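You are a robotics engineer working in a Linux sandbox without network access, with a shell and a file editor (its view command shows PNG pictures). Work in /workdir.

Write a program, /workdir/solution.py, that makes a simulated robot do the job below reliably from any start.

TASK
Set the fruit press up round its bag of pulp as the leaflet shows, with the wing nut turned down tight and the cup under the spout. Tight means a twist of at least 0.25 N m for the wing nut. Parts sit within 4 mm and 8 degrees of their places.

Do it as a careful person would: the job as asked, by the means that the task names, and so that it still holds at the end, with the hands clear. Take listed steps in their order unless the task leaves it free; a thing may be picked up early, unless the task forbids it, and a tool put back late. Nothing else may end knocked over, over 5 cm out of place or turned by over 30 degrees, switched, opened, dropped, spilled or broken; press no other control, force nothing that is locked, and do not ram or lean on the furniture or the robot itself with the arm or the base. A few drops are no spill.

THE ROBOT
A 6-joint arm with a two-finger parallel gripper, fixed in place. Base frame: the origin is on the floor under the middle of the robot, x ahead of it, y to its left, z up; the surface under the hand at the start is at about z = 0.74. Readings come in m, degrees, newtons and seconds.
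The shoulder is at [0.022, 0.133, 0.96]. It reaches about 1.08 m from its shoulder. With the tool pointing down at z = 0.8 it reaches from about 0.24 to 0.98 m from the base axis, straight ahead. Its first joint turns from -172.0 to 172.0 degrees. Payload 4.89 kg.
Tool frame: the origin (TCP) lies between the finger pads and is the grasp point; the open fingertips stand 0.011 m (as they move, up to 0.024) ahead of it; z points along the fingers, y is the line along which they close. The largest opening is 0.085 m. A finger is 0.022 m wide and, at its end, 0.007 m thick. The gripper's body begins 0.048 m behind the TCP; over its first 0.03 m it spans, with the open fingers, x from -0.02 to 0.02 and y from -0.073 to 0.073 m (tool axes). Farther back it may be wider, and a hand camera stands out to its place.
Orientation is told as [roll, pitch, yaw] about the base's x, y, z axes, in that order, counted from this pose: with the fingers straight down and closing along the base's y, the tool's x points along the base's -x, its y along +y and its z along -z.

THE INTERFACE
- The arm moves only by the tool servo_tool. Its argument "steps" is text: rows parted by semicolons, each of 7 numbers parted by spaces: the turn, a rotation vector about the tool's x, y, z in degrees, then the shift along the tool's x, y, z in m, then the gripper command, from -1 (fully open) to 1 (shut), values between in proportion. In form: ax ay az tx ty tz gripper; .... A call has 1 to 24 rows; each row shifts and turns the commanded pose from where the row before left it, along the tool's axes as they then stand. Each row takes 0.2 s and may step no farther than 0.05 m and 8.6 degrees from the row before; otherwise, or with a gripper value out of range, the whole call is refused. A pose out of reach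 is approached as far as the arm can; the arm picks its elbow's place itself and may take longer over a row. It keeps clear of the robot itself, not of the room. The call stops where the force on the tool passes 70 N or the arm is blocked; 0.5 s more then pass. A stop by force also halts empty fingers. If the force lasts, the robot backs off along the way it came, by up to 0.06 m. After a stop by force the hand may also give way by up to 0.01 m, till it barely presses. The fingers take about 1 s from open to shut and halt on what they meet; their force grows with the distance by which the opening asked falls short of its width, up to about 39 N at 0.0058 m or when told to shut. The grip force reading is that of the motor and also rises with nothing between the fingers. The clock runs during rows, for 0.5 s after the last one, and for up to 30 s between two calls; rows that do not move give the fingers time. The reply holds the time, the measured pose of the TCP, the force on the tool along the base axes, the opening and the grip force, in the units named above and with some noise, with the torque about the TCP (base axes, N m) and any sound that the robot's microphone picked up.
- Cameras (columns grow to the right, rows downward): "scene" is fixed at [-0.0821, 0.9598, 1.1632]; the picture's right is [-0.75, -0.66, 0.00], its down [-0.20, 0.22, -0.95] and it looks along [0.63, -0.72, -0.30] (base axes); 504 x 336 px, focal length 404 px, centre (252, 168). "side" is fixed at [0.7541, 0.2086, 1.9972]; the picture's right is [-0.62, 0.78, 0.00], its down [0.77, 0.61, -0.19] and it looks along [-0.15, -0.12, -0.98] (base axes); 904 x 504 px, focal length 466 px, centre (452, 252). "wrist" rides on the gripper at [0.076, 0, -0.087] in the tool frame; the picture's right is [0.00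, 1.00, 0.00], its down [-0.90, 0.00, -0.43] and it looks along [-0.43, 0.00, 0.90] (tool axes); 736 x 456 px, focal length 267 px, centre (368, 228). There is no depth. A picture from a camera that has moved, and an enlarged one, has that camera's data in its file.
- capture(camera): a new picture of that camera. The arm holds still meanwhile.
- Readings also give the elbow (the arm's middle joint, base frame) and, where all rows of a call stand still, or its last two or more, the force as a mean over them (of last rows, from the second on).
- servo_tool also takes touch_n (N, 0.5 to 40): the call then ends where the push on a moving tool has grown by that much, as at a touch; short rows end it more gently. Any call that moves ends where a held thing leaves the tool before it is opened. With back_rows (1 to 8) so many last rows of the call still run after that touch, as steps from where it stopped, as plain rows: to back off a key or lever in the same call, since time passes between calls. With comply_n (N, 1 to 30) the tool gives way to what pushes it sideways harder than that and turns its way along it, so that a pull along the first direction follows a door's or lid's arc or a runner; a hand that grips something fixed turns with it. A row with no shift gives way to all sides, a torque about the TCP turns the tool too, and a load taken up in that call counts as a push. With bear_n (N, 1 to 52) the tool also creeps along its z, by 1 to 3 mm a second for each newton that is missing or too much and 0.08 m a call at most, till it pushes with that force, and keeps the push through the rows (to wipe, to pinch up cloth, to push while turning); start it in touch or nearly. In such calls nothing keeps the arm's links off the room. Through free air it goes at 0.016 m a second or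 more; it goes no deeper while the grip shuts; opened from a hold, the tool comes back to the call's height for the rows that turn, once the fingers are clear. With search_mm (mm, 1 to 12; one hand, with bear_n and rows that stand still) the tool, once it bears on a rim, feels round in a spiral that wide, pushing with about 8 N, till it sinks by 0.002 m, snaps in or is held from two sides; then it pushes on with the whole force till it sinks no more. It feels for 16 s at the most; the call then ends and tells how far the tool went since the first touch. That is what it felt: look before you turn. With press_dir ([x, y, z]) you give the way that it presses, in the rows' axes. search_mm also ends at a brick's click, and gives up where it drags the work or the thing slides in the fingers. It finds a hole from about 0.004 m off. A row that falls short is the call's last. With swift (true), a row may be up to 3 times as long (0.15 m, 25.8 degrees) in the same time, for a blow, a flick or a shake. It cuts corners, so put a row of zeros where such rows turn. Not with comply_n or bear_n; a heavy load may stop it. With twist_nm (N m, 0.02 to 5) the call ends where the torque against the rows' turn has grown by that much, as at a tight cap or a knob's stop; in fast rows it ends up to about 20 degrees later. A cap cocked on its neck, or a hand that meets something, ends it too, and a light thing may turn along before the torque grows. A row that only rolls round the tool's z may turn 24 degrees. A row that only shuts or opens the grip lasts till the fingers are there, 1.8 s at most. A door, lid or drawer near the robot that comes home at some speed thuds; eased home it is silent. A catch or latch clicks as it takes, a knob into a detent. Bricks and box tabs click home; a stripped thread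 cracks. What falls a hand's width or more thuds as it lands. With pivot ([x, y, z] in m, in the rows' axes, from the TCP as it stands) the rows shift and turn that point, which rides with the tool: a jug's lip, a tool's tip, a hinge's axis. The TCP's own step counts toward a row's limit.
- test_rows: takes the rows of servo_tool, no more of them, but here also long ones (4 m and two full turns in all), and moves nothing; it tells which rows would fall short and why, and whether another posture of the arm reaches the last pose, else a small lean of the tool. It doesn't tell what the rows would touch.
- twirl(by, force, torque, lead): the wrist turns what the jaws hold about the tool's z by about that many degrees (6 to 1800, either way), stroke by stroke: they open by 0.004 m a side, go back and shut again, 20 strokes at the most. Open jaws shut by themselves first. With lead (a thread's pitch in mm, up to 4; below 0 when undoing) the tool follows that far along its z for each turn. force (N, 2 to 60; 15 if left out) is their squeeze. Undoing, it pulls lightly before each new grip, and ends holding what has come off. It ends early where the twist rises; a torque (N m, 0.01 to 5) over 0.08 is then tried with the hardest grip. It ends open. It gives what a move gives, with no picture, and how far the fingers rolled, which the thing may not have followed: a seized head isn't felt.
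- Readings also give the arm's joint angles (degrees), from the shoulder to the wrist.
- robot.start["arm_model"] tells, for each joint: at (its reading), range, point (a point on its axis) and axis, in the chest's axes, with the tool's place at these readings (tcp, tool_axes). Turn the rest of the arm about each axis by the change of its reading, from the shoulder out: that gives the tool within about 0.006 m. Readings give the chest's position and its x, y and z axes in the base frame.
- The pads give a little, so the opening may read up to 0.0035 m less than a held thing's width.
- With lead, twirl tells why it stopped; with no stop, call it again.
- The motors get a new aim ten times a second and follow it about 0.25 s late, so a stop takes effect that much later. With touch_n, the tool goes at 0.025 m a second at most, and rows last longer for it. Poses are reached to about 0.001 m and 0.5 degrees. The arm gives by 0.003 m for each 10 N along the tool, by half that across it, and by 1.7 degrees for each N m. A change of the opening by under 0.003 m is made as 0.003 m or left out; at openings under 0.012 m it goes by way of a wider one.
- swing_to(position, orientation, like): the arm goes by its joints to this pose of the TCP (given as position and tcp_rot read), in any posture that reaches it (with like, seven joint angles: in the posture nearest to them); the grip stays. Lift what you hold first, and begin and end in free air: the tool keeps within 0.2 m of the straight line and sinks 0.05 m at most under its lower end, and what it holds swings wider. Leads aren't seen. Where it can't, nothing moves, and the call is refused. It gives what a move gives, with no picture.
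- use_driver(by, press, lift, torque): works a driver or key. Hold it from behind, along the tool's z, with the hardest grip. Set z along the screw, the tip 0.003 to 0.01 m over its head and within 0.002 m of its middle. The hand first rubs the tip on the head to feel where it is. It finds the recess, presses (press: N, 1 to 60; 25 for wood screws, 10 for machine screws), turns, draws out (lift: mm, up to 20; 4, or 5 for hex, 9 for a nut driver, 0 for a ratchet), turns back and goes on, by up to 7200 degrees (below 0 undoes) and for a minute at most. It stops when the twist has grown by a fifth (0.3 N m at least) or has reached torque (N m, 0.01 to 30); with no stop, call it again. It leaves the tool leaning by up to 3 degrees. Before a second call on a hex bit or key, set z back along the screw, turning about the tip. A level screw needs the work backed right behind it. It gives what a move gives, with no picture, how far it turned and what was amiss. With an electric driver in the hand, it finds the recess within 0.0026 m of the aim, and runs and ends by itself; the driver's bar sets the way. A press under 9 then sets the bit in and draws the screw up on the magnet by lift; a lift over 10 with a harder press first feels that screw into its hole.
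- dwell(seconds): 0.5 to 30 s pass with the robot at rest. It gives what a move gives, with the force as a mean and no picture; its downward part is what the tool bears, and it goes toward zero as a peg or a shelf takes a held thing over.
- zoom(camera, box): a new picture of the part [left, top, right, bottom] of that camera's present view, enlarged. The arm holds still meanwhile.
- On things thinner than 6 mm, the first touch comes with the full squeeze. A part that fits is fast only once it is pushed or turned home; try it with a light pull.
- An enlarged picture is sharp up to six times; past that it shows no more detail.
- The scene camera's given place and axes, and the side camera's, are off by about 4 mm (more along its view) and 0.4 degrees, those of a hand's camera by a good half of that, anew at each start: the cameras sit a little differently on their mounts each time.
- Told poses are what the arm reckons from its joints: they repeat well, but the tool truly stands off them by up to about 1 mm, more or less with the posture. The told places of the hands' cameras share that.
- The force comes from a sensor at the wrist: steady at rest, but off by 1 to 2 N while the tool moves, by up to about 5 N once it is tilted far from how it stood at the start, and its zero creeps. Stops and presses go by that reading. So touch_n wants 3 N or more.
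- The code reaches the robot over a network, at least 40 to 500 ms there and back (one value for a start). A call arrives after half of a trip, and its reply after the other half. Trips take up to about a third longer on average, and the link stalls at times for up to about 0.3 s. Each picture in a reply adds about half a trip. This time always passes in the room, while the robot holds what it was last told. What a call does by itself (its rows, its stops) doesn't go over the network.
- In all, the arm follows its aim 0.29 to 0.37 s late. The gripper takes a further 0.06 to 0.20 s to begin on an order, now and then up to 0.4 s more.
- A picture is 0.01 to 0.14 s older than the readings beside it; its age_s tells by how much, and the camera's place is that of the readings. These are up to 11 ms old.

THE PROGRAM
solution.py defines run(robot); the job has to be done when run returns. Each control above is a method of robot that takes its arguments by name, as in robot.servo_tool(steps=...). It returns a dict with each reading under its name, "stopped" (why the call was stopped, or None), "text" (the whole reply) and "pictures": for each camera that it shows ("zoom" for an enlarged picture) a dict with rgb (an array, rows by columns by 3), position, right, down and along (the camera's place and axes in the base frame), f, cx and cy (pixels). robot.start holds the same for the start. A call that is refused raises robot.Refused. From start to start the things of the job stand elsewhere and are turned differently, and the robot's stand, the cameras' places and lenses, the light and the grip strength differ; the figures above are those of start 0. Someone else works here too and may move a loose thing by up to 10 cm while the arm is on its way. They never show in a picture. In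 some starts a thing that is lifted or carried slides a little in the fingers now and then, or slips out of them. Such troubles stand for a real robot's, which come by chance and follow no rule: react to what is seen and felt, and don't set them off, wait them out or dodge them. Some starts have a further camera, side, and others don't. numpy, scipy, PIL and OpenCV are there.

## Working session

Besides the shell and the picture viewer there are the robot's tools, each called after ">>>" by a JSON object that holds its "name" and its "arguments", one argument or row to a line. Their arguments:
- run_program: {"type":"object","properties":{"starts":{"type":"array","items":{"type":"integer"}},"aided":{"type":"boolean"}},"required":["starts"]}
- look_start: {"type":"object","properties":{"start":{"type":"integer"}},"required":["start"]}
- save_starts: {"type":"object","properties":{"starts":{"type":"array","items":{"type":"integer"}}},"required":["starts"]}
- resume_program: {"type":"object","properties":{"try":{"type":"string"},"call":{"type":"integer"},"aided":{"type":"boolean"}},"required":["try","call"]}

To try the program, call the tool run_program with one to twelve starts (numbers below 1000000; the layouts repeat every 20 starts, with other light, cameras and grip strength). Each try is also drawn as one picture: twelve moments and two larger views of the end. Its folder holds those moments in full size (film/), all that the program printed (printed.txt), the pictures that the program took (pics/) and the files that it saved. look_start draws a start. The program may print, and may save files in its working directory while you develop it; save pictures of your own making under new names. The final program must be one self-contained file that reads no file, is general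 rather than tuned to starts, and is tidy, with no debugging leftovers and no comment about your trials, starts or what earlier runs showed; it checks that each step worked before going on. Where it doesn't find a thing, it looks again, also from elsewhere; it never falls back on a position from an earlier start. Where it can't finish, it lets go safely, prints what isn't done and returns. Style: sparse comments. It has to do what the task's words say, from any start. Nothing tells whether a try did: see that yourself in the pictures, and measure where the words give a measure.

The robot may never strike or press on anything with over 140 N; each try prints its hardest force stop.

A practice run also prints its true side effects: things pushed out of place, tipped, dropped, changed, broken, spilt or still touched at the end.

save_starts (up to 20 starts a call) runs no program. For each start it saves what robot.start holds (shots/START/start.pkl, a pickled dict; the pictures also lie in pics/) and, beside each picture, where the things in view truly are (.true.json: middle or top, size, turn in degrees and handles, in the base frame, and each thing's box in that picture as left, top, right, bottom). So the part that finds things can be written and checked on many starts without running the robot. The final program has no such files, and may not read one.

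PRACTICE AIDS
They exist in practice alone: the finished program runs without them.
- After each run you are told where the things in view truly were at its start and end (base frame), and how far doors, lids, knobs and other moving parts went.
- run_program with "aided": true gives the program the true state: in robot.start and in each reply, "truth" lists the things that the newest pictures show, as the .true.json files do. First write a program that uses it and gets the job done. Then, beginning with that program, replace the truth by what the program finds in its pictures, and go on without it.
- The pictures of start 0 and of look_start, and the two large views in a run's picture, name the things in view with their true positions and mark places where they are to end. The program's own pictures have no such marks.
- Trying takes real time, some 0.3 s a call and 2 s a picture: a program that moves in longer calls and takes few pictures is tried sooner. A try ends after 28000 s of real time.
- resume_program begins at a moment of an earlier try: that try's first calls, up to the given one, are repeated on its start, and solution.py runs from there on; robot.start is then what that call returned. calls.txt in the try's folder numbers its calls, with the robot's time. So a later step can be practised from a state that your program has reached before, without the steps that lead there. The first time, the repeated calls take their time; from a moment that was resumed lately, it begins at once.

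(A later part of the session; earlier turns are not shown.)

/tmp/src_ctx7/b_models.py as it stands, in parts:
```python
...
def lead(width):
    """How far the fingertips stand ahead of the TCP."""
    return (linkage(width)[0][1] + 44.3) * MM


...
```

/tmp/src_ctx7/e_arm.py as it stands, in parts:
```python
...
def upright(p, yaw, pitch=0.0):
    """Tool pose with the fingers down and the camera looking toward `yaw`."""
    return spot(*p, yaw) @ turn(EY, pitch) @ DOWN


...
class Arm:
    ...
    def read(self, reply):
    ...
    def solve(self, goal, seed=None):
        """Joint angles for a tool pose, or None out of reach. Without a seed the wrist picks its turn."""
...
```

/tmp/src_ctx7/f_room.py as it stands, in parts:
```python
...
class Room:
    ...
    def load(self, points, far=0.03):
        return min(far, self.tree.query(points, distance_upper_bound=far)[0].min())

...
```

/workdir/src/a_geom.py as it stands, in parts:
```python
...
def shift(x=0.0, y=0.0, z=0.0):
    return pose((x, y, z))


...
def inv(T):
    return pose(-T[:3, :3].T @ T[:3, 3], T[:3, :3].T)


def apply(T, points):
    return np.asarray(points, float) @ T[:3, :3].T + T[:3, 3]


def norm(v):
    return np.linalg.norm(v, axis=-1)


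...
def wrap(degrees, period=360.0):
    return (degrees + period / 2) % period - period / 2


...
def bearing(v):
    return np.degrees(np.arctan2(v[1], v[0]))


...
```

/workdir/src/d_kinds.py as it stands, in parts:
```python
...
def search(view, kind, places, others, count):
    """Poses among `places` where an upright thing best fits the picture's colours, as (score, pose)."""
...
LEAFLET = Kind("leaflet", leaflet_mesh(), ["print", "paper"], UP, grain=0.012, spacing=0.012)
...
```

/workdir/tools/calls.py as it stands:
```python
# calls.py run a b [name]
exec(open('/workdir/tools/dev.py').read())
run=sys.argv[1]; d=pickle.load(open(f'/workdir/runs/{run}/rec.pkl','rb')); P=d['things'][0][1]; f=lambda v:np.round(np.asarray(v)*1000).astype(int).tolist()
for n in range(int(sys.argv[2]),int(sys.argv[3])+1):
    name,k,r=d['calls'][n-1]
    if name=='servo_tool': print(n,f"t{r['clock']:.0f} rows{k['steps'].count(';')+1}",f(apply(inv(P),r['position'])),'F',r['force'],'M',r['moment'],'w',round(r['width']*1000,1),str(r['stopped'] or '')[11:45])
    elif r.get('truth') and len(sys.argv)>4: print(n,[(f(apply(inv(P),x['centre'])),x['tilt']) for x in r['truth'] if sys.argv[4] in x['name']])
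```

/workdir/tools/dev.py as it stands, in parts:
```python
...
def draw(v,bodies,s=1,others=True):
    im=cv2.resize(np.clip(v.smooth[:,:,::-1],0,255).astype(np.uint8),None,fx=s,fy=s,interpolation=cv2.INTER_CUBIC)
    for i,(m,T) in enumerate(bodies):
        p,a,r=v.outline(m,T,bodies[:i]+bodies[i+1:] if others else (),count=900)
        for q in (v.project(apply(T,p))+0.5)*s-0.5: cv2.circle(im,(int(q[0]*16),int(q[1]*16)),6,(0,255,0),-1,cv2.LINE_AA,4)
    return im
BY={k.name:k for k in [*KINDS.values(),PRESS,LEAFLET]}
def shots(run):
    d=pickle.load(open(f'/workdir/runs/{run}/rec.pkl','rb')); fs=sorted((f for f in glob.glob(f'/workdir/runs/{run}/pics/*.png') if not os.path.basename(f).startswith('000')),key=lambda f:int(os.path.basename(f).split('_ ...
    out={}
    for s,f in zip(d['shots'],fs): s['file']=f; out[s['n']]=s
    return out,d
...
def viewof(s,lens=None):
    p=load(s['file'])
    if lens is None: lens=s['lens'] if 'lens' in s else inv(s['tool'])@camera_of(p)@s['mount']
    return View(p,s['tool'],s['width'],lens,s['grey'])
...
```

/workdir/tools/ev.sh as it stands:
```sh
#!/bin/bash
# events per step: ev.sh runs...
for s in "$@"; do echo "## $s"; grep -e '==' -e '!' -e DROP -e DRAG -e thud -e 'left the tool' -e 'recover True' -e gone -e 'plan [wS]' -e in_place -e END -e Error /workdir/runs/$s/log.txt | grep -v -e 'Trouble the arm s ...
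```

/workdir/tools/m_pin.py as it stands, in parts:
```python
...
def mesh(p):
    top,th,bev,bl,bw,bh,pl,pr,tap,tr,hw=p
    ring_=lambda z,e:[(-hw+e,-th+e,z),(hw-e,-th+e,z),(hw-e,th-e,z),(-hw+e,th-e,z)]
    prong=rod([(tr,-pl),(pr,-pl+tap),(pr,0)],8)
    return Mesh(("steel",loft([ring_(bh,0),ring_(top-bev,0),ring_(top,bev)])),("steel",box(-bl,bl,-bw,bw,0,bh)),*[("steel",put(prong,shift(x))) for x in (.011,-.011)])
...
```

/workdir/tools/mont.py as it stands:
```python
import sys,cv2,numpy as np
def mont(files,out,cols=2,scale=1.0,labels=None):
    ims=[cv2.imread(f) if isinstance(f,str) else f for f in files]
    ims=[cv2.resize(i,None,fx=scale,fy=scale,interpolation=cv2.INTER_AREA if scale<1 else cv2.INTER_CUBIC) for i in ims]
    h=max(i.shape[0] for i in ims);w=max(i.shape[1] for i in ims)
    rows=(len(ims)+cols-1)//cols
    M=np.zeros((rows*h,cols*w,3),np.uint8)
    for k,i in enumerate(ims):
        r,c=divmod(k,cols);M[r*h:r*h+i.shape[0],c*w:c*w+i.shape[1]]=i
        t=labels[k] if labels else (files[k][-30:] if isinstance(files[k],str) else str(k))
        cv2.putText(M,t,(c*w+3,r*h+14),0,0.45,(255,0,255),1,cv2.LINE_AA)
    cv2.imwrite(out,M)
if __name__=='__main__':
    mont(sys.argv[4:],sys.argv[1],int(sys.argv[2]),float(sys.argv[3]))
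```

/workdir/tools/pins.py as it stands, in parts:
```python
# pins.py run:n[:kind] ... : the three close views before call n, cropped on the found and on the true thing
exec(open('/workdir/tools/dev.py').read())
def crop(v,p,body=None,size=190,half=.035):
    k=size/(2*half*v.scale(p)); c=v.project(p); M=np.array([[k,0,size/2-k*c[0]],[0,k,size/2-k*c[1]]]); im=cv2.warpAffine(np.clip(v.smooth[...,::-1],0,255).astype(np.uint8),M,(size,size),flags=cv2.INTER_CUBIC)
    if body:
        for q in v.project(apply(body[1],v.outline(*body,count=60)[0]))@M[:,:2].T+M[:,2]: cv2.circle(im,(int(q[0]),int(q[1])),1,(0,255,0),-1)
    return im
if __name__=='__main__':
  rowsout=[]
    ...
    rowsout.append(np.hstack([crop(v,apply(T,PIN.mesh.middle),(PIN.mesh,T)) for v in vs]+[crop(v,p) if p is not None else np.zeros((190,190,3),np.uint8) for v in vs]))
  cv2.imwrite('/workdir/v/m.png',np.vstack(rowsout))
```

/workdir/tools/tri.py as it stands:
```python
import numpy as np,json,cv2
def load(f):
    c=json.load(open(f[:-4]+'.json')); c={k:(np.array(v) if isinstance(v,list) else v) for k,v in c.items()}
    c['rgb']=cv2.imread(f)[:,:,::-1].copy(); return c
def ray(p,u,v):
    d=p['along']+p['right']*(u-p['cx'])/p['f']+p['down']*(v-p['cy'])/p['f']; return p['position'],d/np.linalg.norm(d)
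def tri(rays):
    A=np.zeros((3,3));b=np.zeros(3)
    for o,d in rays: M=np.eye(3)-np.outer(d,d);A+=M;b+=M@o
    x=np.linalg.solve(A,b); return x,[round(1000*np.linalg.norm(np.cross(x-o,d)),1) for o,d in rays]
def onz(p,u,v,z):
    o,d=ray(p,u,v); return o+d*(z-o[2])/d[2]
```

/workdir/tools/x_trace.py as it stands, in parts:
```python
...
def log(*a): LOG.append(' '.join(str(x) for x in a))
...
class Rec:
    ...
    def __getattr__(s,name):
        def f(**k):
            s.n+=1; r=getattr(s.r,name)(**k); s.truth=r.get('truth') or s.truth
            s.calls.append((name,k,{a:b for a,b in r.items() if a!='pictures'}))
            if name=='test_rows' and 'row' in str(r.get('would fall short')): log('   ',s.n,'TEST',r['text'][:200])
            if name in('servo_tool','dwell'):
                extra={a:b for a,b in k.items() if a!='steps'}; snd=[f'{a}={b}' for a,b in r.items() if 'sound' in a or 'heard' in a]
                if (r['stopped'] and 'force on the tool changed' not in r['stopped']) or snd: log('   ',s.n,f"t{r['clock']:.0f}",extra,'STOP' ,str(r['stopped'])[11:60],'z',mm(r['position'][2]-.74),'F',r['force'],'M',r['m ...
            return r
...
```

>>> {"name": "run_program", "arguments": {
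  "starts": [1,2,4,7,11,12,13,14],
  "aided": true
}}

```text
start 1: the program ran to its end; ended at 5470 s after 1802 calls; force stops 0; side effects: none; picture: runs/020_start1/film.png
truly, at the start (base frame, m): basket half middle [0.711, 0.294, 0.784], turned 66.0 degrees; locking pin middle [0.457, -0.206, 0.769], turned -95.0 degrees; half moon plate middle [0.639, -0.204, 0.753], turned -101.0 degrees; basket half middle [0.561, 0.269, 0.784], turned -92.0 degrees; locking pin middle [0.461, -0.163, 0.769], turned -95.0 degrees; half moon plate middle [0.545, -0.18, 0.753], turned -86.0 degrees; press block middle [0.413, -0.395, 0.75], turned -76.0 degrees; press block middle [0.557, -0.335, 0.75], turned -176.0 degrees; press block middle [0.504, -0.409, 0.75], turned 117.0 degrees; press block middle [0.702, -0.341, 0.75], turned 70.0 degrees; pressure disc middle [0.6, 0.463, 0.749], turned 94.0 degrees; thrust washer middle [0.687, -0.451, 0.744], turned 173.0 degrees; enamel cup middle [0.622, 0.577, 0.761], turned 98.0 degrees; wing nut middle [0.41, 0.316, 0.753], turned 66.0 degrees
truly, at the end (base frame, m): basket half middle [0.591, 0.051, 0.85], turned 90.0 degrees; locking pin middle [0.564, -0.105, 0.755], turned -89.0 degrees; half moon plate middle [0.639, -0.204, 0.753], turned -101.0 degrees; basket half middle [0.67, 0.051, 0.85], turned -90.0 degrees; locking pin middle [0.63, 0.135, 0.886], turned 90.0 degrees; half moon plate middle [0.545, -0.18, 0.753], turned -86.0 degrees; press block middle [0.413, -0.395, 0.75], turned -76.0 degrees; press block middle [0.557, -0.335, 0.75], turned -176.0 degrees; press block middle [0.504, -0.409, 0.75], turned 117.0 degrees; press block middle [0.702, -0.341, 0.75], turned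 70.0 degrees; pressure disc middle [0.6, 0.463, 0.749], turned 94.0 degrees; thrust washer middle [0.687, -0.451, 0.744], turned 173.0 degrees; enamel cup middle [0.48, 0.05, 0.771], turned 55.0 degrees; wing nut middle [0.41, 0.316, 0.753], turned 66.0 degrees
EXC oose
    raise Trouble(f"no {step.kind.name} is found")
<run_path>.Trouble: no locking pin is found

troubles: 4

start 2: the program ran to its end; ended at 662 s after 233 calls; force stops 0; side effects: none; picture: runs/020_start2/film.png
truly, at the start (base frame, m): basket half middle [0.914, 0.241, 0.784], turned 90.0 degrees; locking pin middle [0.541, -0.182, 0.769], turned -89.0 degrees; half moon plate middle [0.767, -0.121, 0.753], turned -12.0 degrees; basket half middle [0.697, 0.298, 0.784], turned -61.0 degrees; locking pin middle [0.54, -0.138, 0.769], turned -89.0 degrees; half moon plate middle [0.64, -0.142, 0.753], turned -94.0 degrees; press block middle [0.555, -0.269, 0.75], turned -96.0 degrees; press block middle [0.629, -0.336, 0.75], turned -64.0 degrees; press block middle [0.722, -0.361, 0.75], turned -86.0 degrees; press block middle [0.766, -0.217, 0.75], turned 148.0 degrees; pressure disc middle [0.749, 0.513, 0.749], turned 162.0 degrees; thrust washer middle [0.799, -0.434, 0.744], turned 21.0 degrees; enamel cup middle [0.585, 0.511, 0.761], turned -57.0 degrees; wing nut middle [0.555, 0.281, 0.753], turned -111.0 degrees
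truly, at the end (base frame, m): basket half middle [0.69, 0.051, 0.85], turned 89.0 degrees; locking pin middle [0.541, -0.182, 0.769], turned -89.0 degrees; half moon plate middle [0.767, -0.121, 0.753], turned -12.0 degrees; basket half middle [0.769, 0.051, 0.85], turned -90.0 degrees; locking pin middle [0.762, 0.086, 0.863], turned -132.0 degrees; half moon plate middle [0.64, -0.142, 0.753], turned -94.0 degrees; press block middle [0.555, -0.269, 0.75], turned -96.0 degrees; press block middle [0.629, -0.336, 0.75], turned -64.0 degrees; press block middle [0.722, -0.361, 0.75], turned -86.0 degrees; press block middle [0.766, -0.217, 0.75], turned 148.0 degrees; pressure disc middle [0.749, 0.513, 0.749], turned 162.0 degrees; thrust washer middle [0.799, -0.434, 0.744], turned 21.0 degrees; enamel cup middle [0.58, 0.05, 0.771], turned -102.0 degrees; wing nut middle [0.555, 0.281, 0.753], turned -111.0 degrees; leaflet middle [0.98, -0.18, 0.873], turned -84.0 degrees; pin holder middle [0.541, -0.16, 0.752], turned -89.0 degrees
EXC can't be gripped where it lies")
<run_path>.Trouble: the locking pin can't be gripped where it lies

troubles: 4

start 4: the program ran to its end; ended at 770 s after 282 calls; force stops 1, the hardest at 70 N; side effects: none; picture: runs/020_start4/film.png
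truly, at the start (base frame, m): basket half middle [0.832, 0.42, 0.784], turned 158.0 degrees; locking pin middle [0.567, -0.047, 0.769], turned -60.0 degrees; half moon plate middle [0.769, -0.045, 0.753], turned -15.0 degrees; basket half middle [0.664, 0.385, 0.784], turned -102.0 degrees; locking pin middle [0.545, -0.009, 0.769], turned -60.0 degrees; half moon plate middle [0.651, -0.065, 0.753], turned -90.0 degrees; press block middle [0.802, -0.212, 0.75], turned -84.0 degrees; press block middle [0.681, -0.197, 0.75], turned 23.0 degrees; press block middle [0.555, -0.226, 0.75], turned -84.0 degrees; press block middle [0.682, -0.282, 0.75], turned -141.0 degrees; pressure disc middle [0.646, 0.572, 0.749], turned -174.0 degrees; thrust washer middle [0.511, 0.064, 0.744], turned -69.0 degrees; enamel cup middle [0.546, 0.562, 0.761], turned -87.0 degrees; wing nut middle [0.536, 0.353, 0.753], turned -108.0 degrees; pin holder middle [0.556, -0.028, 0.752], turned -60.0 degrees
truly, at the end (base frame, m): basket half middle [0.691, 0.151, 0.85], turned 90.0 degrees; locking pin middle [0.73, 0.066, 0.886], turned 89.0 degrees; half moon plate middle [0.769, -0.045, 0.753], turned -15.0 degrees; basket half middle [0.769, 0.15, 0.85], turned -90.0 degrees; locking pin middle [0.73, 0.235, 0.886], turned -91.0 degrees; half moon plate middle [0.652, -0.065, 0.753], turned -91.0 degrees; press block middle [0.802, -0.212, 0.75], turned -84.0 degrees; press block middle [0.681, -0.197, 0.75], turned 23.0 degrees; press block middle [0.555, -0.226, 0.75], turned -84.0 degrees; press block middle [0.682, -0.282, 0.75], turned -141.0 degrees; pressure disc middle [0.646, 0.572, 0.749], turned -174.0 degrees; thrust washer middle [0.511, 0.064, 0.744], turned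 -69.0 degrees; enamel cup middle [0.58, 0.15, 0.771], turned -116.0 degrees; wing nut middle [0.536, 0.353, 0.753], turned -108.0 degrees; pin holder middle [0.556, -0.028, 0.752], turned -60.0 degrees; leaflet middle [0.988, -0.161, 0.873], turned -96.0 degrees
troubles: 4

start 7: the program ran to its end; ended at 1792 s after 559 calls; force stops 0; side effects: none; picture: runs/020_start7/film.png
truly, at the start (base frame, m): basket half middle [0.733, 0.543, 0.784], turned 89.0 degrees; locking pin middle [0.504, -0.064, 0.769], turned -97.0 degrees; half moon plate middle [0.693, -0.081, 0.753], turned -87.0 degrees; basket half middle [0.606, 0.396, 0.784], turned -87.0 degrees; locking pin middle [0.509, -0.02, 0.769], turned -97.0 degrees; half moon plate middle [0.608, -0.075, 0.753], turned -93.0 degrees; press block middle [0.491, -0.367, 0.75], turned 16.0 degrees; press block middle [0.588, -0.205, 0.75], turned 175.0 degrees; press block middle [0.733, -0.221, 0.75], turned -77.0 degrees; press block middle [0.791, -0.041, 0.75], turned 99.0 degrees; pressure disc middle [0.731, 0.332, 0.749], turned 49.0 degrees; thrust washer middle [0.533, -0.15, 0.744], turned 88.0 degrees; enamel cup middle [0.572, 0.577, 0.761], turned -156.0 degrees; wing nut middle [0.488, 0.375, 0.753], turned -80.0 degrees
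truly, at the end (base frame, m): basket half middle [0.64, 0.15, 0.85], turned 89.0 degrees; locking pin middle [0.681, 0.234, 0.886], turned -89.0 degrees; half moon plate middle [0.693, -0.081, 0.753], turned -87.0 degrees; basket half middle [0.72, 0.15, 0.85], turned -90.0 degrees; locking pin middle [0.751, 0.01, 0.743], turned -136.0 degrees; half moon plate middle [0.608, -0.075, 0.753], turned -93.0 degrees; press block middle [0.491, -0.367, 0.75], turned 16.0 degrees; press block middle [0.588, -0.205, 0.75], turned 175.0 degrees; press block middle [0.733, -0.221, 0.75], turned -77.0 degrees; press block middle [0.791, -0.041, 0.75], turned 99.0 degrees; pressure disc middle [0.731, 0.332, 0.749], turned 49.0 degrees; thrust washer middle [0.533, -0.15, 0.744], turned 88.0 degrees; enamel cup middle [0.53, 0.15, 0.771], turned 175.0 degrees; wing nut middle [0.488, 0.375, 0.753], turned -80.0 degrees; leaflet middle [0.984, -0.114, 0.873], turned -101.0 degrees; pin holder middle [0.507, -0.042, 0.752], turned -97.0 degrees
EXC tep.name} doesn't get into its place")
<run_path>.Trouble: the right pin doesn't get into its place

troubles: 2

start 11: the program ran to its end; ended at 1436 s after 470 calls; force stops 1, the hardest at 70 N; side effects: none; picture: runs/020_start11/film.png
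truly, at the start (base frame, m): basket half middle [0.874, 0.198, 0.784], turned -78.0 degrees; locking pin middle [0.562, -0.155, 0.769], turned -99.0 degrees; half moon plate middle [0.797, -0.178, 0.753], turned 50.0 degrees; basket half middle [0.743, 0.324, 0.784], turned -98.0 degrees; locking pin middle [0.569, -0.111, 0.769], turned -99.0 degrees; half moon plate middle [0.649, -0.184, 0.753], turned -87.0 degrees; press block middle [0.785, -0.458, 0.75], turned 147.0 degrees; press block middle [0.549, -0.231, 0.75], turned -180.0 degrees; press block middle [0.651, -0.337, 0.75], turned 97.0 degrees; press block middle [0.816, -0.314, 0.75], turned -85.0 degrees; pressure disc middle [0.601, 0.576, 0.749], turned 172.0 degrees; thrust washer middle [0.513, -0.037, 0.744], turned 17.0 degrees; enamel cup middle [0.633, 0.377, 0.761], turned 11.0 degrees; wing nut middle [0.543, 0.258, 0.753], turned -97.0 degrees
truly, at the end (base frame, m): basket half middle [0.768, 0.05, 0.85], turned -90.0 degrees; locking pin middle [0.73, 0.134, 0.886], turned 90.0 degrees; half moon plate middle [0.797, -0.178, 0.753], turned 50.0 degrees; basket half middle [0.691, 0.05, 0.85], turned 90.0 degrees; locking pin middle [0.73, -0.034, 0.886], turned -90.0 degrees; half moon plate middle [0.649, -0.184, 0.753], turned -87.0 degrees; press block middle [0.785, -0.458, 0.75], turned 147.0 degrees; press block middle [0.549, -0.231, 0.75], turned -180.0 degrees; press block middle [0.651, -0.337, 0.75], turned 97.0 degrees; press block middle [0.816, -0.314, 0.75], turned -85.0 degrees; pressure disc middle [0.601, 0.576, 0.749], turned 172.0 degrees; thrust washer middle [0.513, -0.037, 0.744], turned 17.0 degrees; enamel cup middle [0.576, 0.052, 0.771], turned -9.0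 degrees; wing nut middle [0.543, 0.258, 0.753], turned -97.0 degrees; pin holder middle [0.565, -0.133, 0.752], turned -99.0 degrees; leaflet middle [1.012, -0.271, 0.873], turned -85.0 degrees
troubles: 6

start 12: the program ran to its end; ended at 3821 s after 1325 calls; force stops 0; side effects: none; picture: runs/020_start12/film.png
truly, at the start (base frame, m): basket half middle [0.894, 0.359, 0.784], turned -161.0 degrees; locking pin middle [0.598, -0.103, 0.769], turned -108.0 degrees; half moon plate middle [0.869, -0.093, 0.753], turned -92.0 degrees; basket half middle [0.713, 0.337, 0.784], turned -78.0 degrees; locking pin middle [0.611, -0.061, 0.769], turned -108.0 degrees; half moon plate middle [0.748, -0.11, 0.753], turned -63.0 degrees; press block middle [0.578, -0.271, 0.75], turned 95.0 degrees; press block middle [0.742, -0.356, 0.75], turned 72.0 degrees; press block middle [0.646, -0.293, 0.75], turned 52.0 degrees; press block middle [0.844, -0.298, 0.75], turned 95.0 degrees; pressure disc middle [0.907, 0.525, 0.749], turned 159.0 degrees; thrust washer middle [0.744, -0.23, 0.744], turned -39.0 degrees; enamel cup middle [0.615, 0.488, 0.761], turned 31.0 degrees; wing nut middle [0.594, 0.305, 0.753], turned -101.0 degrees
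truly, at the end (base frame, m): basket half middle [0.743, 0.096, 0.85], turned 90.0 degrees; locking pin middle [0.781, 0.182, 0.886], turned -85.0 degrees; half moon plate middle [0.869, -0.093, 0.753], turned -92.0 degrees; basket half middle [0.819, 0.1, 0.85], turned -90.0 degrees; locking pin middle [0.984, 0.111, 0.743], turned -179.0 degrees; half moon plate middle [0.748, -0.11, 0.753], turned -63.0 degrees; press block middle [0.578, -0.271, 0.75], turned 95.0 degrees; press block middle [0.742, -0.356, 0.75], turned 72.0 degrees; press block middle [0.646, -0.293, 0.75], turned 52.0 degrees; press block middle [0.844, -0.298, 0.75], turned 95.0 degrees; pressure disc middle [0.907, 0.525, 0.749], turned 159.0 degrees; thrust washer middle [0.744, -0.23, 0.744], turned -39.0 degrees; enamel cup middle [0.63, 0.101, 0.771], turned 7.0 degrees; wing nut middle [0.594, 0.305, 0.753], turned -101.0 degrees; leaflet middle [1.097, -0.224, 0.873], turned -95.0 degrees; pin holder middle [0.605, -0.082, 0.752], turned -108.0 degrees
EXC can't be gripped where it lies")
<run_path>.Trouble: the locking pin can't be gripped where it lies

troubles: 5

start 13: the program ran to its end; ended at 2144 s after 798 calls; force stops 0; side effects: none; picture: runs/020_start13/film.png
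truly, at the start (base frame, m): basket half middle [0.71, -0.476, 0.784], turned -134.0 degrees; locking pin middle [0.139, -0.484, 0.769], turned -141.0 degrees; half moon plate middle [0.302, -0.613, 0.753], turned -144.0 degrees; basket half middle [0.572, -0.225, 0.784], turned -139.0 degrees; locking pin middle [0.173, -0.456, 0.769], turned -141.0 degrees; half moon plate middle [0.199, -0.558, 0.753], turned -142.0 degrees; press block middle [-0.005, -0.649, 0.75], turned -10.0 degrees; press block middle [0.194, -0.778, 0.75], turned -154.0 degrees; press block middle [0.063, -0.739, 0.75], turned -18.0 degrees; press block middle [0.361, -0.541, 0.75], turned 136.0 degrees; pressure disc middle [0.755, -0.103, 0.749], turned -109.0 degrees; thrust washer middle [0.105, -0.626, 0.744], turned -161.0 degrees; enamel cup middle [0.626, 0.002, 0.761], turned 139.0 degrees; wing nut middle [0.498, -0.157, 0.753], turned 69.0 degrees
truly, at the end (base frame, m): basket half middle [0.419, -0.418, 0.85], turned 45.0 degrees; locking pin middle [0.506, -0.386, 0.886], turned 44.0 degrees; half moon plate middle [0.302, -0.613, 0.753], turned -144.0 degrees; basket half middle [0.475, -0.473, 0.85], turned -135.0 degrees; locking pin middle [0.695, -0.582, 0.755], turned 13.0 degrees; half moon plate middle [0.199, -0.558, 0.753], turned -142.0 degrees; press block middle [-0.005, -0.649, 0.75], turned -10.0 degrees; press block middle [0.194, -0.778, 0.75], turned -154.0 degrees; press block middle [0.063, -0.739, 0.75], turned -18.0 degrees; press block middle [0.361, -0.541, 0.75], turned 136.0 degrees; pressure disc middle [0.755, -0.103, 0.749], turned -109.0 degrees; thrust washer middle [0.105, -0.626, 0.744], turned -161.0 degrees; enamel cup middle [0.339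, -0.339, 0.771], turned 94.0 degrees; wing nut middle [0.498, -0.157, 0.753], turned 69.0 degrees
EXC oose
    raise Trouble(f"no {step.kind.name} is found")
<run_path>.Trouble: no locking pin is found

troubles: 3

start 14: the program ran to its end; ended at 1278 s after 455 calls; force stops 0; side effects: none; picture: runs/020_start14/film.png
truly, at the start (base frame, m): basket half middle [0.876, 0.401, 0.784], turned 173.0 degrees; locking pin middle [0.546, -0.114, 0.769], turned -81.0 degrees; half moon plate middle [0.767, -0.123, 0.753], turned -167.0 degrees; basket half middle [0.716, 0.366, 0.784], turned 93.0 degrees; locking pin middle [0.538, -0.07, 0.769], turned -81.0 degrees; half moon plate middle [0.648, -0.143, 0.753], turned -92.0 degrees; press block middle [0.556, -0.205, 0.75], turned 123.0 degrees; press block middle [0.676, -0.394, 0.75], turned -59.0 degrees; press block middle [0.809, -0.347, 0.75], turned 92.0 degrees; press block middle [0.617, -0.283, 0.75], turned -9.0 degrees; pressure disc middle [0.545, 0.629, 0.749], turned -102.0 degrees; thrust washer middle [0.815, -0.218, 0.744], turned 50.0 degrees; enamel cup middle [0.758, 0.572, 0.761], turned 140.0 degrees; wing nut middle [0.854, 0.305, 0.753], turned -7.0 degrees; pin holder middle [0.542, -0.092, 0.752], turned -81.0 degrees
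truly, at the end (base frame, m): basket half middle [0.692, 0.1, 0.85], turned 90.0 degrees; locking pin middle [0.731, 0.017, 0.886], turned 91.0 degrees; half moon plate middle [0.767, -0.123, 0.753], turned -167.0 degrees; basket half middle [0.77, 0.1, 0.85], turned -90.0 degrees; locking pin middle [0.731, 0.183, 0.886], turned 90.0 degrees; half moon plate middle [0.648, -0.143, 0.753], turned -92.0 degrees; press block middle [0.556, -0.205, 0.75], turned 123.0 degrees; press block middle [0.676, -0.394, 0.75], turned -59.0 degrees; press block middle [0.809, -0.347, 0.75], turned 92.0 degrees; press block middle [0.617, -0.283, 0.75], turned -9.0 degrees; pressure disc middle [0.545, 0.629, 0.749], turned -102.0 degrees; thrust washer middle [0.815, -0.218, 0.744], turned 50.0 degrees; enamel cup middle [0.58, 0.1, 0.771], turned -98.0 degrees; wing nut middle [0.854, 0.305, 0.753], turned -7.0 degrees; pin holder middle [0.542, -0.092, 0.752], turned -81.0 degrees; leaflet middle [1.008, -0.272, 0.873], turned -102.0 degrees
troubles: 6
```

```bash
cd /workdir; sed -i 's/-e END -e Error/-e END/; s/| grep -v -e /| grep -v -e "def do" -e /' tools/ev.sh; bash tools/ev.sh 020_start1 020_start2 020_start4 020_start7 020_start11 020_start12 020_start13 020_start14 | sed -E 's/locking pin/pin/g; s/the arm stopped in row [0-9]+: //' | cut -c1-330
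```

```text
## 020_start1
== 90 left pin | w21.8 at[0,0,20] bite5 lean 0/0 | DROP 15/54 at [-145,135] low 20 | found [-160,75,3]r1+0T[-1,1,0]tilt90
== 128 left pin | w21.8 at[0,-3,15] bite0 lean 25/65
== 148 right pin | w21.8 at[0,0,20] bite5 lean 0/0 | DROP 12/20 at [13,150] low 83
== 740 right pin | ! 1268 choose no pin is found
== 1270 right pin | ! 1802 choose no pin is found
## 020_start2
== 52 back basket half | w10.1 at[70,0,78] bite17 lean 20/20 | ! 56 pick the basket half has moved | found [-33,-256,44]r0+0T[-0,-1,0]tilt0
== 79 back basket half | w10.1 at[70,0,78] bite17 lean 20/20
== 116 left pin | w21.8 at[0,0,20] bite5 lean 0/0 | DROP 39/46 at [39,-35] low 172 | found [-33,-36,122]r1+0T[-1,-1,1]tilt90
== 161 left pin | ! 162 drag the pin can't be gripped where it lies
== 164 left pin | found [-33,-36,122]r1+0T[-1,-1,1]tilt90 | ! 233 drag the pin can't be gripped where it lies
## 020_start4
== 87 left pin | w21.8 at[0,0,20] bite5 lean 0/0 | DROP 5/41 at [162,150] low 44 | found [69,92,13]r1+5T[0,-1,0]tilt90
== 131 left pin | w21.8 at[0,-5,11] bite0 lean 35/60
== 152 right pin | w21.8 at[0,0,20] bite5 lean 0/0 | DROP 12/40 at [122,172] low 36 | found [111,179,13]r1+0T[0,1,0]tilt90
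== 196 right pin | SPARE w21.8 at[0,-3,11] bite0 lean 10/10 | ! 204 pick the pin isn't in the fingers | found [110,170,13]r1+0T[0,0,0]tilt90
== 229 right pin | w21.8 at[0,5,11] bite0 lean 20/70 | 235 LEFT z 41.9 | ! 236 pick the pin isn't in the fingers | found [111,169,13]r1+0T[0,0,0]tilt90
== 262 right pin | w21.8 at[0,-5,11] bite0 lean 20/70 |END
## 020_start7
== 91 left pin | w21.8 at[0,0,20] bite5 lean 0/0 | DROP 10/36 at [-56,146] low 20 | found [-46,131,7]r1+9T[0,-0,1]tilt77
== 134 left pin | w21.8 at[0,0,20] bite5 lean 0/0
== 155 right pin | 164 drag DRAG [([1.3,0.6,0.8],[729.2,35.6,781.6]),([0,4,6.5],[742.1,-11.9,772.2])] | found [-55,168,3]r1+0T[-0,0,0]tilt90
== 186 right pin | SPARE w21.8 at[0,3,11] bite0 lean 10/10 | DROP 1/32 at [-55,179] low 36 | found [-67,167,3]r1+0T[-0,0,-0]tilt90
== 231 right pin | 240 drag DRAG [([0,-0.6,0.3],[752.1,-13,770]),([2.5,-0.8,6],[705.6,-0.8,770.1])] | found [-20,154,3]r1+0T[-0,0,-0]tilt90
== 262 right pin | 271 drag DRAG [([0.2,-0.7,-0.4],[704.5,0.2,769.8]),([-3.4,-1.3,7.3],[753.1,12.7,770])] | found [-69,142,3]r1+0T[-1,0,-0]tilt90
== 293 right pin | 302 drag DRAG [([-0.5,-0.2,-0.4],[753.1,11.7,769.7]),([2.3,0.6,5.5],[706.4,-0.5,770.1])] | found [-22,154,3]r1+0T[-1,0,-0]tilt90
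== 324 right pin | 332 drag DRAG [([-0.6,-0.1,-0.7],[705.4,-0.1,769.9]),([-3.2,-1,7.6],[753.3,12.5,770])] | found [-69,142,3]r1+0T[-0,-0,-0]tilt90
== 354 right pin | 363 drag DRAG [([0.1,-0.6,0],[753.3,12.7,769.8]),([2.8,0.6,7.4],[708.2,0.1,769.9])] | 373 review gone ['press block'] | found [-97,20,28]r0+11T[14,-171,-18]tilt0 | found [-24,155,3]r1+0T[-1,1,-0]tilt90
== 396 right pin | 404 drag DRAG [([-0.3,-0.7,-0.6],[708.3,-1.3,770]),([-2.9,-1.6,5.7],[755.8,12,769.7])] | 414 review gone ['press block'] | found [-58,95,9]r0+18T[53,-95,1]tilt0 | found [-71,141,3]r1+0T[-0,0,0]tilt90
== 437 right pin | 446 drag DRAG [([0.1,-1,-0.1],[754.8,12.8,769.9]),([2.6,-0.2,7.6],[708.6,0.5,769.9])] | found [-24,154,3]r1+0T[-0,0,-0]tilt90
== 468 right pin | 476 drag DRAG [([-0.4,-0.8,-0.4],[708.2,-0.4,769.9]),([-3.7,-1.9,6.7],[755.5,12.2,769.9]) | found [-71,141,3]r1+0T[0,0,0]tilt90
== 498 right pin | 507 drag DRAG [([0.2,-0.9,-0.9],[754.5,13.8,769.8]),([3.3,-0.5,6.6],[708.8,1.2,769.8])] | found [-25,153,3]r1+0T[-1,0,0]tilt90
== 529 right pin | 537 drag DRAG [([0,-1.2,-1],[709.9,0.2,769.9]),([-2.7,-2.5,4.9],[756.3,13,769.8])] | found [-71,141,3]r1+0T[-0,1,-0]tilt90
## 020_start11
== 33 cup | w56.2 at[0,0,31] bite8 lean 0/0 | ! 37 pick the cup has moved | found [118,-381,22]r0+0T[1,-0,-1]tilt0
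== 61 cup | w56.2 at[0,0,31] bite8 lean 0/0
== 122 left pin | w21.8 at[0,0,20] bite5 lean 0/0 | DROP 34/47 at [50,64] low 172 | 133 thud | found [105,45,12]r1+7T[0,-0,1]tilt90
== 166 left pin | w21.8 at[0,0,20] bite5 lean 0/0
== 186 right pin | 195 drag DRAG [([-0.4,0.1,0.7],[616.1,3.2,782.1]),([-0.8,2.8,5.4],[629.1,-44.7,781.9])] | found [91,93,13]r1+0T[-0,-1,0]tilt90
== 218 right pin | 226 drag DRAG [([-1.1,-0.1,1.3],[636.5,-36.7,782.1]),([-0.5,0.5,0.2],[648.7,-85.4,775.4]) | found [80,135,3]r1+0T[0,-1,-0]tilt90
== 248 right pin | 256 drag DRAG [([-0.8,-0.1,3],[647.1,-79.8,769.8]),([-2.1,0.9,5.6],[689.6,-103,769.6])] | found [38,159,3]r1+0T[0,-0,-0]tilt90
== 278 right pin | SPARE w21.8 at[0,0,17] bite1.5 lean 0/0 | DROP 17/33 at [-95,-61] low 92 | found [-130,-106,3]r1+0T[1,-1,0]tilt90
== 324 right pin | SPARE w21.8 at[0,3,11] bite0 lean 10/10 | 331 LEFT z 31.4 | ! 332 pick the pin isn't in the fingers | found [-139,-100,3]r1+0T[1,-0,0]tilt90
== 364 right pin | w21.8 at[0,-5,11] bite0 lean 20/70 | 373 LEFT z 32.1 | ! 374 pick the pin isn't in the fingers | found [-151,-91,3]r1+0T[0,0,0]tilt90
== 407 right pin | SPARE w21.8 at[0,3,11] bite0 lean 10/10 | ! 416 pick the pin isn't in the fingers | found [-141,-101,3]r1+0T[1,0,-0]tilt90
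== 448 right pin | w21.8 at[0,3,15] bite0 lean 20/70 |END
## 020_start12
== 91 left pin | w21.8 at[0,0,20] bite5 lean 0/0 | DROP 18/22 at [0,-84] low 172
== 593 left pin | w21.8 at[0,0,20] bite5 lean 0/0 | ! 1117 move the force on the tool changed by as much as was ask | 1121 thud | found [-20,-138,4]r1+3T[0,-1,-1]tilt90
== 1148 left pin | w21.8 at[0,0,20] bite5 lean 0/0
== 1168 right pin | 1176 drag DRAG [([1.3,-0.7,0.3],[795.1,235.2,771.9]),([1.4,-2.9,4.4],[797,284.1,772])] | found [-22,-186,3]r1+0T[0,1,-0]tilt90
== 1198 right pin | w21.8 at[0,3,15] bite0 lean 20/70 | DROP 25/40 at [-1,-72] low 204 | 1210 thud | found [-204,-13,3]r1+0T[0,-1,0]tilt90
== 1265 right pin | ! 1266 drag the pin can't be gripped where it lies
== 1268 right pin | found [-204,-13,3]r1+0T[1,-1,-0]tilt90 | ! 1325 drag the pin can't be gripped where it lies
## 020_start13
== 90 left pin | w21.8 at[0,0,20] bite5 lean 0/0 | DROP 35/53 at [-168,-160] low 20 | found [-183,152,7]r1+10T[228,101,8]tilt100
== 210 left pin | w21.8 at[0,0,20] bite5 lean 0/0
== 232 right pin | ! 233 drag the pin can't be gripped where it lies
== 235 right pin | ! 798 choose no pin is found
## 020_start14
== 92 left pin | w21.8 at[0,0,20] bite5 lean 0/0 | DROP 7/45 at [155,169] low 44 | found [117,143,3]r1+0T[-0,0,-0]tilt90
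== 135 left pin | w21.8 at[0,3,15] bite0 lean 25/65
== 156 right pin | w21.8 at[0,0,20] bite5 lean 0/0 | DROP 35/45 at [45,147] low 50 | found [55,129,9]r1+19T[1,0,-1]tilt75
== 201 right pin | SPARE w21.8 at[0,3,15] bite0 lean 9/10 | ! 210 pick the pin isn't in the fingers | found [54,128,9]r1+19T[1,-0,-1]tilt75
== 242 right pin | SPARE w21.8 at[0,-3,15] bite0 lean 9/10 | ! 250 pick the pin isn't in the fingers | found [54,129,9]r1+18T[1,-0,-1]tilt75
== 282 right pin | SPARE w21.8 at[0,3,11] bite0 lean 8/10 | ! 291 pick the pin isn't in the fingers | found [54,128,9]r1+18T[1,-0,-1]tilt75
== 323 right pin | SPARE w21.8 at[0,-3,11] bite0 lean 8/10 | ! 332 pick the pin isn't in the fingers | found [53,128,9]r1+12T[-0,-0,-1]tilt75
== 364 right pin | 372 drag DRAG [([0.7,-0.6,0.3],[676.3,-10.6,781.9]),([-1,2.5,7.6],[700.7,-54.4,772.3])] | found [37,162,3]r1+0T[1,1,0]tilt90
== 394 right pin | SPARE w21.8 at[0,0,17] bite1.5 lean 0/0 | found [121,-240,3]r1+0T[1,1,-0]tilt90
== 434 right pin | w21.8 at[0,4,15] bite0 lean 30/60 |END
```

```bash
cd /workdir; export OMP_NUM_THREADS=1; grep -e 'locate press' runs/020_start7/log.txt | cut -c1-130; sed -n '/DROP/,$p' runs/020_start12/log.txt | head -14 | cut -c1-150;  python3 tools/calls.py 020_start12 100 118 pin | cut -c1-120; grep -e 'locate' runs/020_start13/log.txt | head -12 | cut -c1-130
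```

```text
  373 locate press blo 0.89[-92,-20,17]r0+11 0.64[-23,97,16]r0+8 0.60[-53,96,16]r0+10 10s
  384 locate press blo 0.53[-97,20,28]r0+11 0.53[-95,-12,20]r0+5 0.50[-101,14,46]r1+11 18s
  414 locate press blo 0.59[-56,96,13]r0+16 0.33[25,96,-0]r0+11 0.32[14,96,-0]r0+11 17s
  425 locate press blo 0.51[-58,95,9]r0+18 0.49[-44,96,11]r0+10 0.42[-92,44,23]r0+18 14s
  DROP 101 locking pin row 18/22 at [0.0, -84.0] low 172.0
  ! 105 move Trouble the locking pin left the fingers
  117 locate locking p 0.38[167,-239,6]r1+16 0.19[165,-253,4]r1+24 0.17[4,-86,145]r0+3 22s
  129 locate locking p 0.12[169,-253,21]r1+3 0.11[174,-241,0]r1+7 0.10[167,-252,-1]r1+1 17s
  141 locate locking p 0.34[15,-87,154]r0+5 0.19[17,-81,140]r1+10 0.19[27,-70,145]r1+6 16s
  141 recover False 
  152 locate locking p 0.27[-4,-85,133]r0+9 0.20[165,-161,3]r1+4 0.18[167,-169,2]r1+43 17s
  164 locate locking p 0.18[185,-146,23]r1+0 0.18[170,-194,3]r1+6 0.17[189,-149,1]r1+2 5s
  164 recover False 
  175 locate locking p 0.30[174,-230,4]r1+12 0.29[155,-210,8]r1+23 0.29[168,-261,5]r1+10 24s
  187 locate locking p 0.24[171,-189,2]r1+3 0.15[174,-231,4]r1+8 0.14[167,-243,2]r1+4 16s
  187 recover False 
  198 locate locking p 0.18[-4,-87,135]r0+8 0.13[188,-159,1]r1+7 0.12[188,-155,3]r1+16 19s
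  198 recover False 
100 [([181, 204, 29], 0), ([168, 162, 60], 0), ([175, 183, 12], 0)]
101 t260 rows6 [93, 129, 106] F [-0.3, -0.7, -0.9] M [0.11, -0.03, -0.03] w 21.8 
102 t264 rows15 [1, -85, 224] F [-0.3, -0.8, 0.0] M [0.13, -0.05, -0.01] w 41.7 
103 t266 rows1 [1, -85, 224] F [0.2, -0.8, 0.1] M [0.14, 0.02, -0.01] w 61.6 
104 t268 rows1 [1, -85, 224] F [-0.1, -0.6, 0.3] M [0.11, -0.03, -0.01] w 0.0 
105 t269 rows1 [1, -85, 224] F [0.2, -0.6, 0.2] M [0.11, 0.02, -0.01] w 0.0 
106 t270 rows3 [1, -85, 224] F [0.0, -0.7, 0.3] M [0.12, 0.0, -0.01] w 0.0 
107 t273 rows1 [1, -85, 224] F [-0.1, -0.5, 0.2] M [0.11, -0.01, -0.02] w 60.1 
108 [([181, 204, 29], 0), ([17, -82, 146], 0), ([175, 183, 12], 0)]
109 t278 rows19 [14, -84, 355] F [0.6, -1.8, -0.4] M [0.26, 0.09, 0.0] w 60.1 
110 [([181, 204, 29], 0), ([17, -82, 146], 0)]
111 [([181, 204, 29], 0), ([17, -82, 146], 0)]
112 t284 rows22 [-4, -73, 354] F [0.7, -0.2, -0.6] M [0.04, 0.11, -0.01] w 60.1 
113 [([181, 204, 29], 0), ([17, -82, 146], 0)]
114 [([181, 204, 29], 0), ([17, -82, 146], 0)]
115 t291 rows24 [-4, -89, 354] F [0.0, -0.5, 0.0] M [0.1, -0.02, -0.03] w 60.1 
116 t295 rows14 [-4, -97, 354] F [0.4, -0.8, -0.6] M [0.12, 0.05, -0.01] w 60.1 
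117 [([181, 204, 29], 0), ([17, -82, 146], 0)]
118 [([181, 204, 29], 0), ([17, -82, 146], 0)]
  117 locate locking p 0.32[-280,-87,6]r1+7 0.18[-268,-73,12]r1+19 0.17[-277,-88,8]r1+23 21s
  131 locate locking p 0.25[-289,-86,5]r1+10 0.22[-271,-74,1]r1+16 0.19[-271,-76,4]r1+20 35s
  142 locate locking p 0.31[-271,-72,5]r1+5 0.28[-274,-80,4]r1+84 0.18[-282,-90,11]r1+13 23s
  153 locate locking p 0.17[140,-197,20]r1+13 0.15[153,-231,-2]r1+10 0.15[153,-231,-2]r1+10 6s
  165 locate locking p 0.30[157,-228,7]r1+13 0.20[151,-238,3]r1+10 0.17[145,-211,20]r1+14 22s
  176 locate locking p 0.00[0,-84,147]r0+0 0.00[0,84,147]r0+0 0.00[185,202,29]r0+0 5s
  187 locate locking p 0.31[-271,-80,13]r1+72 0.20[-275,-82,10]r1+35 0.20[-283,-87,3]r1+16 32s
  199 locate locking p 0.30[-172,145,5]r1+11 0.26[-177,182,9]r1+18 0.26[-182,152,10]r1+27 31s
  210 locate locking p 0.58[-183,152,7]r1+10 0.36[-195,141,8]r1+15 0.34[-196,143,4]r1+9 27s
  245 locate locking p 0.23[236,9,-1]r0+36 0.17[232,3,6]r1+3 0.15[-1,85,148]r0+9 20s
  257 locate locking p 0.16[247,-20,1]r1+2 0.16[239,29,3]r1+5 0.16[247,42,6]r1+2 11s
  268 locate locking p 0.25[234,-13,2]r1+58 0.15[1,82,137]r0+11 0.14[-96,22,77]r1+9 20s
```

```bash
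cd /workdir; export OMP_NUM_THREADS=1; cat > tools/slips.py <<'EOF'
# where real slips happened: kind, distance from the press axis, height, seconds and metres since the grip
exec(open('/workdir/tools/dev.py').read())
out=[]
for f in sorted(sum((glob.glob(f'/workdir/runs/{p}*/rec.pkl') for p in sys.argv[1:]),[])):
    d=pickle.load(open(f,'rb')); L=open(f.replace('rec.pkl','log.txt')).read().split('\n'); P=d['things'][0][1]; step=''; pick=None; drop=False
    for l in L:
        w=l.split()
        if l.startswith('=='): step=w[-1]
        elif 'DROP' in l: drop=True
        elif len(w)>1 and w[1]=='pick': pick=int(w[0]); drop=False
        elif 'left the tool' in l and not drop and pick:
            n=int(w[0]); c=[x[2] for x in d['calls'][pick-2:n] if x[0]=='servo_tool']; p=apply(inv(P),c[-1]['position'])
            if n>pick: out.append(f"{step}:r{norm(p[:2])*1000:.0f},z{p[2]*1000:.0f},t{c[-1]['clock']-c[0]['clock']:.0f}")
            pick=None
print(len(out),' '.join(sorted(out)))
EOF
python3 tools/slips.py 013 014 015 016 018 019 020; python3 - <<'EOF'
exec(open('/workdir/tools/pins.py').read().replace("__name__=='__main__'","False"))
S,d=shots('020_start12'); P=d['things'][0][1]; r=[crop(viewof(S[m]),apply(P,(.017,-.082,.146)),half=.045) for m in sorted(S) if m<=141][-3:]
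S,d=shots('020_start13'); P=d['things'][0][1]; r+=[crop(viewof(S[m]),apply(P,(-.183,.152,.007)),half=.045) for m in sorted(S) if m<=210][-3:]
cv2.imwrite('/workdir/v/m.png',np.hstack(r))
EOF
```

```text
28 block:r155,z116,t11 block:r155,z161,t7 block:r158,z120,t15 block:r172,z58,t64 block:r183,z94,t9 block:r262,z48,t7 block:r304,z51,t6 block:r322,z292,t6 disc:r184,z73,t8 disc:r393,z62,t48 half:r151,z227,t31 half:r242,z241,t4 nut:r0,z242,t336 nut:r1,z241,t368 nut:r1,z242,t343 nut:r1,z242,t353 nut:r1,z242,t370 nut:r1,z243,t369 nut:r119,z204,t11 pin:r123,z330,t8 pin:r185,z99,t6 pin:r228,z71,t7 pin:r236,z76,t9 plate:r137,z307,t9 plate:r238,z221,t4 washer:r138,z125,t7 washer:r207,z46,t8 washer:r322,z55,t54
```

View /workdir/v/m.png

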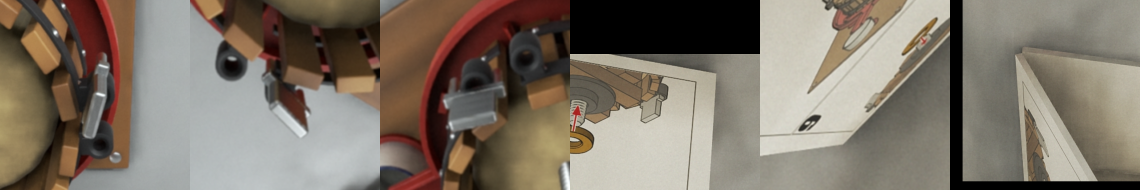

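```bash
cd /workdir; export OMP_NUM_THREADS=1; cat > tools/leafs.py <<'EOF'
exec(open('/workdir/tools/dev.py').read())
for f in sorted(sum((glob.glob(f'/workdir/runs/{p}*/rec.pkl') for p in sys.argv[1:]),[])):
    d=pickle.load(open(f,'rb')); P=d['things'][0][1]; L=[T for n,T in d['things'] if n=='leaflet']
    tr=[x for c in d['calls'][:40] for x in c[2].get('truth') or [] if x['name']=='leaflet']
    t=tr and np.r_[apply(inv(P),tr[0]['centre'])[:2]*1000,wrap(tr[0]['yaw']-bearing(P[:3,0]))].round().tolist()
    print(f.split('/')[-2][4:],L and np.r_[apply(inv(P)@L[0],LEAFLET.mesh.middle)[:2]*1000,bearing((inv(P)@L[0])[:3,0])].round().tolist(),t,end=' | ')
EOF
python3 tools/leafs.py 018 020 | sed 's/\.0//g; s/, /,/g'; python3 - <<'EOF'
exec(open('/workdir/tools/dev.py').read())
S,d=shots('020_start13'); ks=sorted(S); v=viewof(S[ks[4]]); w=viewof(S[[k for k in ks if k<=199][-3]])
cv2.imwrite('/workdir/v/m.png',np.hstack([draw(x,[(BY[n].mesh,T) for n,T in S[ks[8]]['things'] if n in('leaflet','press')]) for x in (v,w)])[:, :][::1])
EOF
```

```text
start10 [-232,396,-16] [] | start16 [-308,285,8] [] | start40 [-282,375,-20] [] | start42 [-231,235,6] [-250,231,96] | start43 [-293,291,14] [] | start44 [-242,309,-8] [-258,311,84] | start45 [-307,445,17] [] | start47 [-310,259,-19] [] | start49 [-267,273,4] [-287,271,94] | start58 [-235,402,1] [] | start6 [-262,305,10] [] | start8 [-271,333,-20] [] | start1 [-213,414,-5] [] | start11 [-262,323,5] [] | start12 [-296,320,-5] [] | start13 [-219,350,-11] [-234,351,81] | start14 [-255,368,-12] [] | start2 [-230,233,6] [-251,231,96] | start4 [-243,310,-8] [-258,312,84] | start7 [-285,262,-11] [] | 
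```

View /workdir/v/m.png

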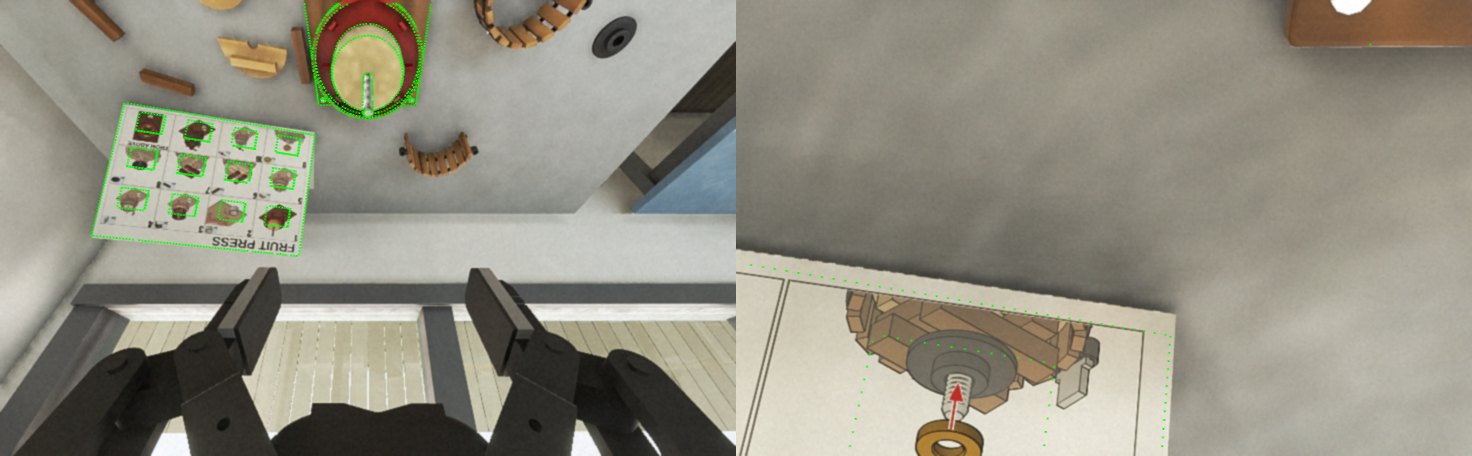

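```bash
cd /workdir; export OMP_NUM_THREADS=1; python3 - <<'EOF'
import glob,re,collections
r=collections.defaultdict(list)
for f in glob.glob('runs/01[689]*/log.txt')+glob.glob('runs/02*/log.txt'):
    L=open(f).read().split('\n')
    for a,b in zip(L,L[1:]):
        m=re.search(r'recover True.*T\[(.*?)\]',b); k=re.search(r'locate (\D+) (\d\.\d\d)',a)
        if m and k: r[k[1],max(abs(float(x)) for x in m[1].split(','))<8].append(k[2][2:] if k[2][0]=='0' else '100')
for k in sorted(r): print(k,len(r[k]),' '.join(sorted(r[k],key=int)[:12]))
exec(open('/workdir/tools/dev.py').read())
d=pickle.load(open('runs/020_start12/rec.pkl','rb'))
class R:
    start={**d['start']}
arm=Arm(R); P=d['things'][0][1]; top=apply(P,(-.204,-.013,.006)); print(top)
for lean in (0,25,50):
    print(lean,[ (y,arm.solve(upright(top,bearing(top)+y,lean)@shift(z=-lead(0))) is not None) for y in (0,90,180)])
EOF
```

```text
('basket ha', True) 9 71 75 82 83 83 84 85 86 86
('cup', True) 5 91 92 93 94 96
('half moon', True) 2 78 81
('locking p', False) 8 58 63 64 65 67 72 78 83
('locking p', True) 60 61 62 64 65 66 66 66 67 69 69 69 70
('press blo', False) 2 51 53
('press blo', True) 10 72 74 75 76 76 78 78 78 79 84
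('pressure ', True) 30 53 54 55 56 57 57 59 60 60 60 63 73
('thrust wa', True) 4 74 75 76 80
('wing nut', True) 2 86 95
[0.9839 0.112  0.746 ]
0 [(0, False), (90, False), (180, False)]
25 [(0, False), (90, False), (180, True)]
50 [(0, False), (90, False), (180, False)]
```

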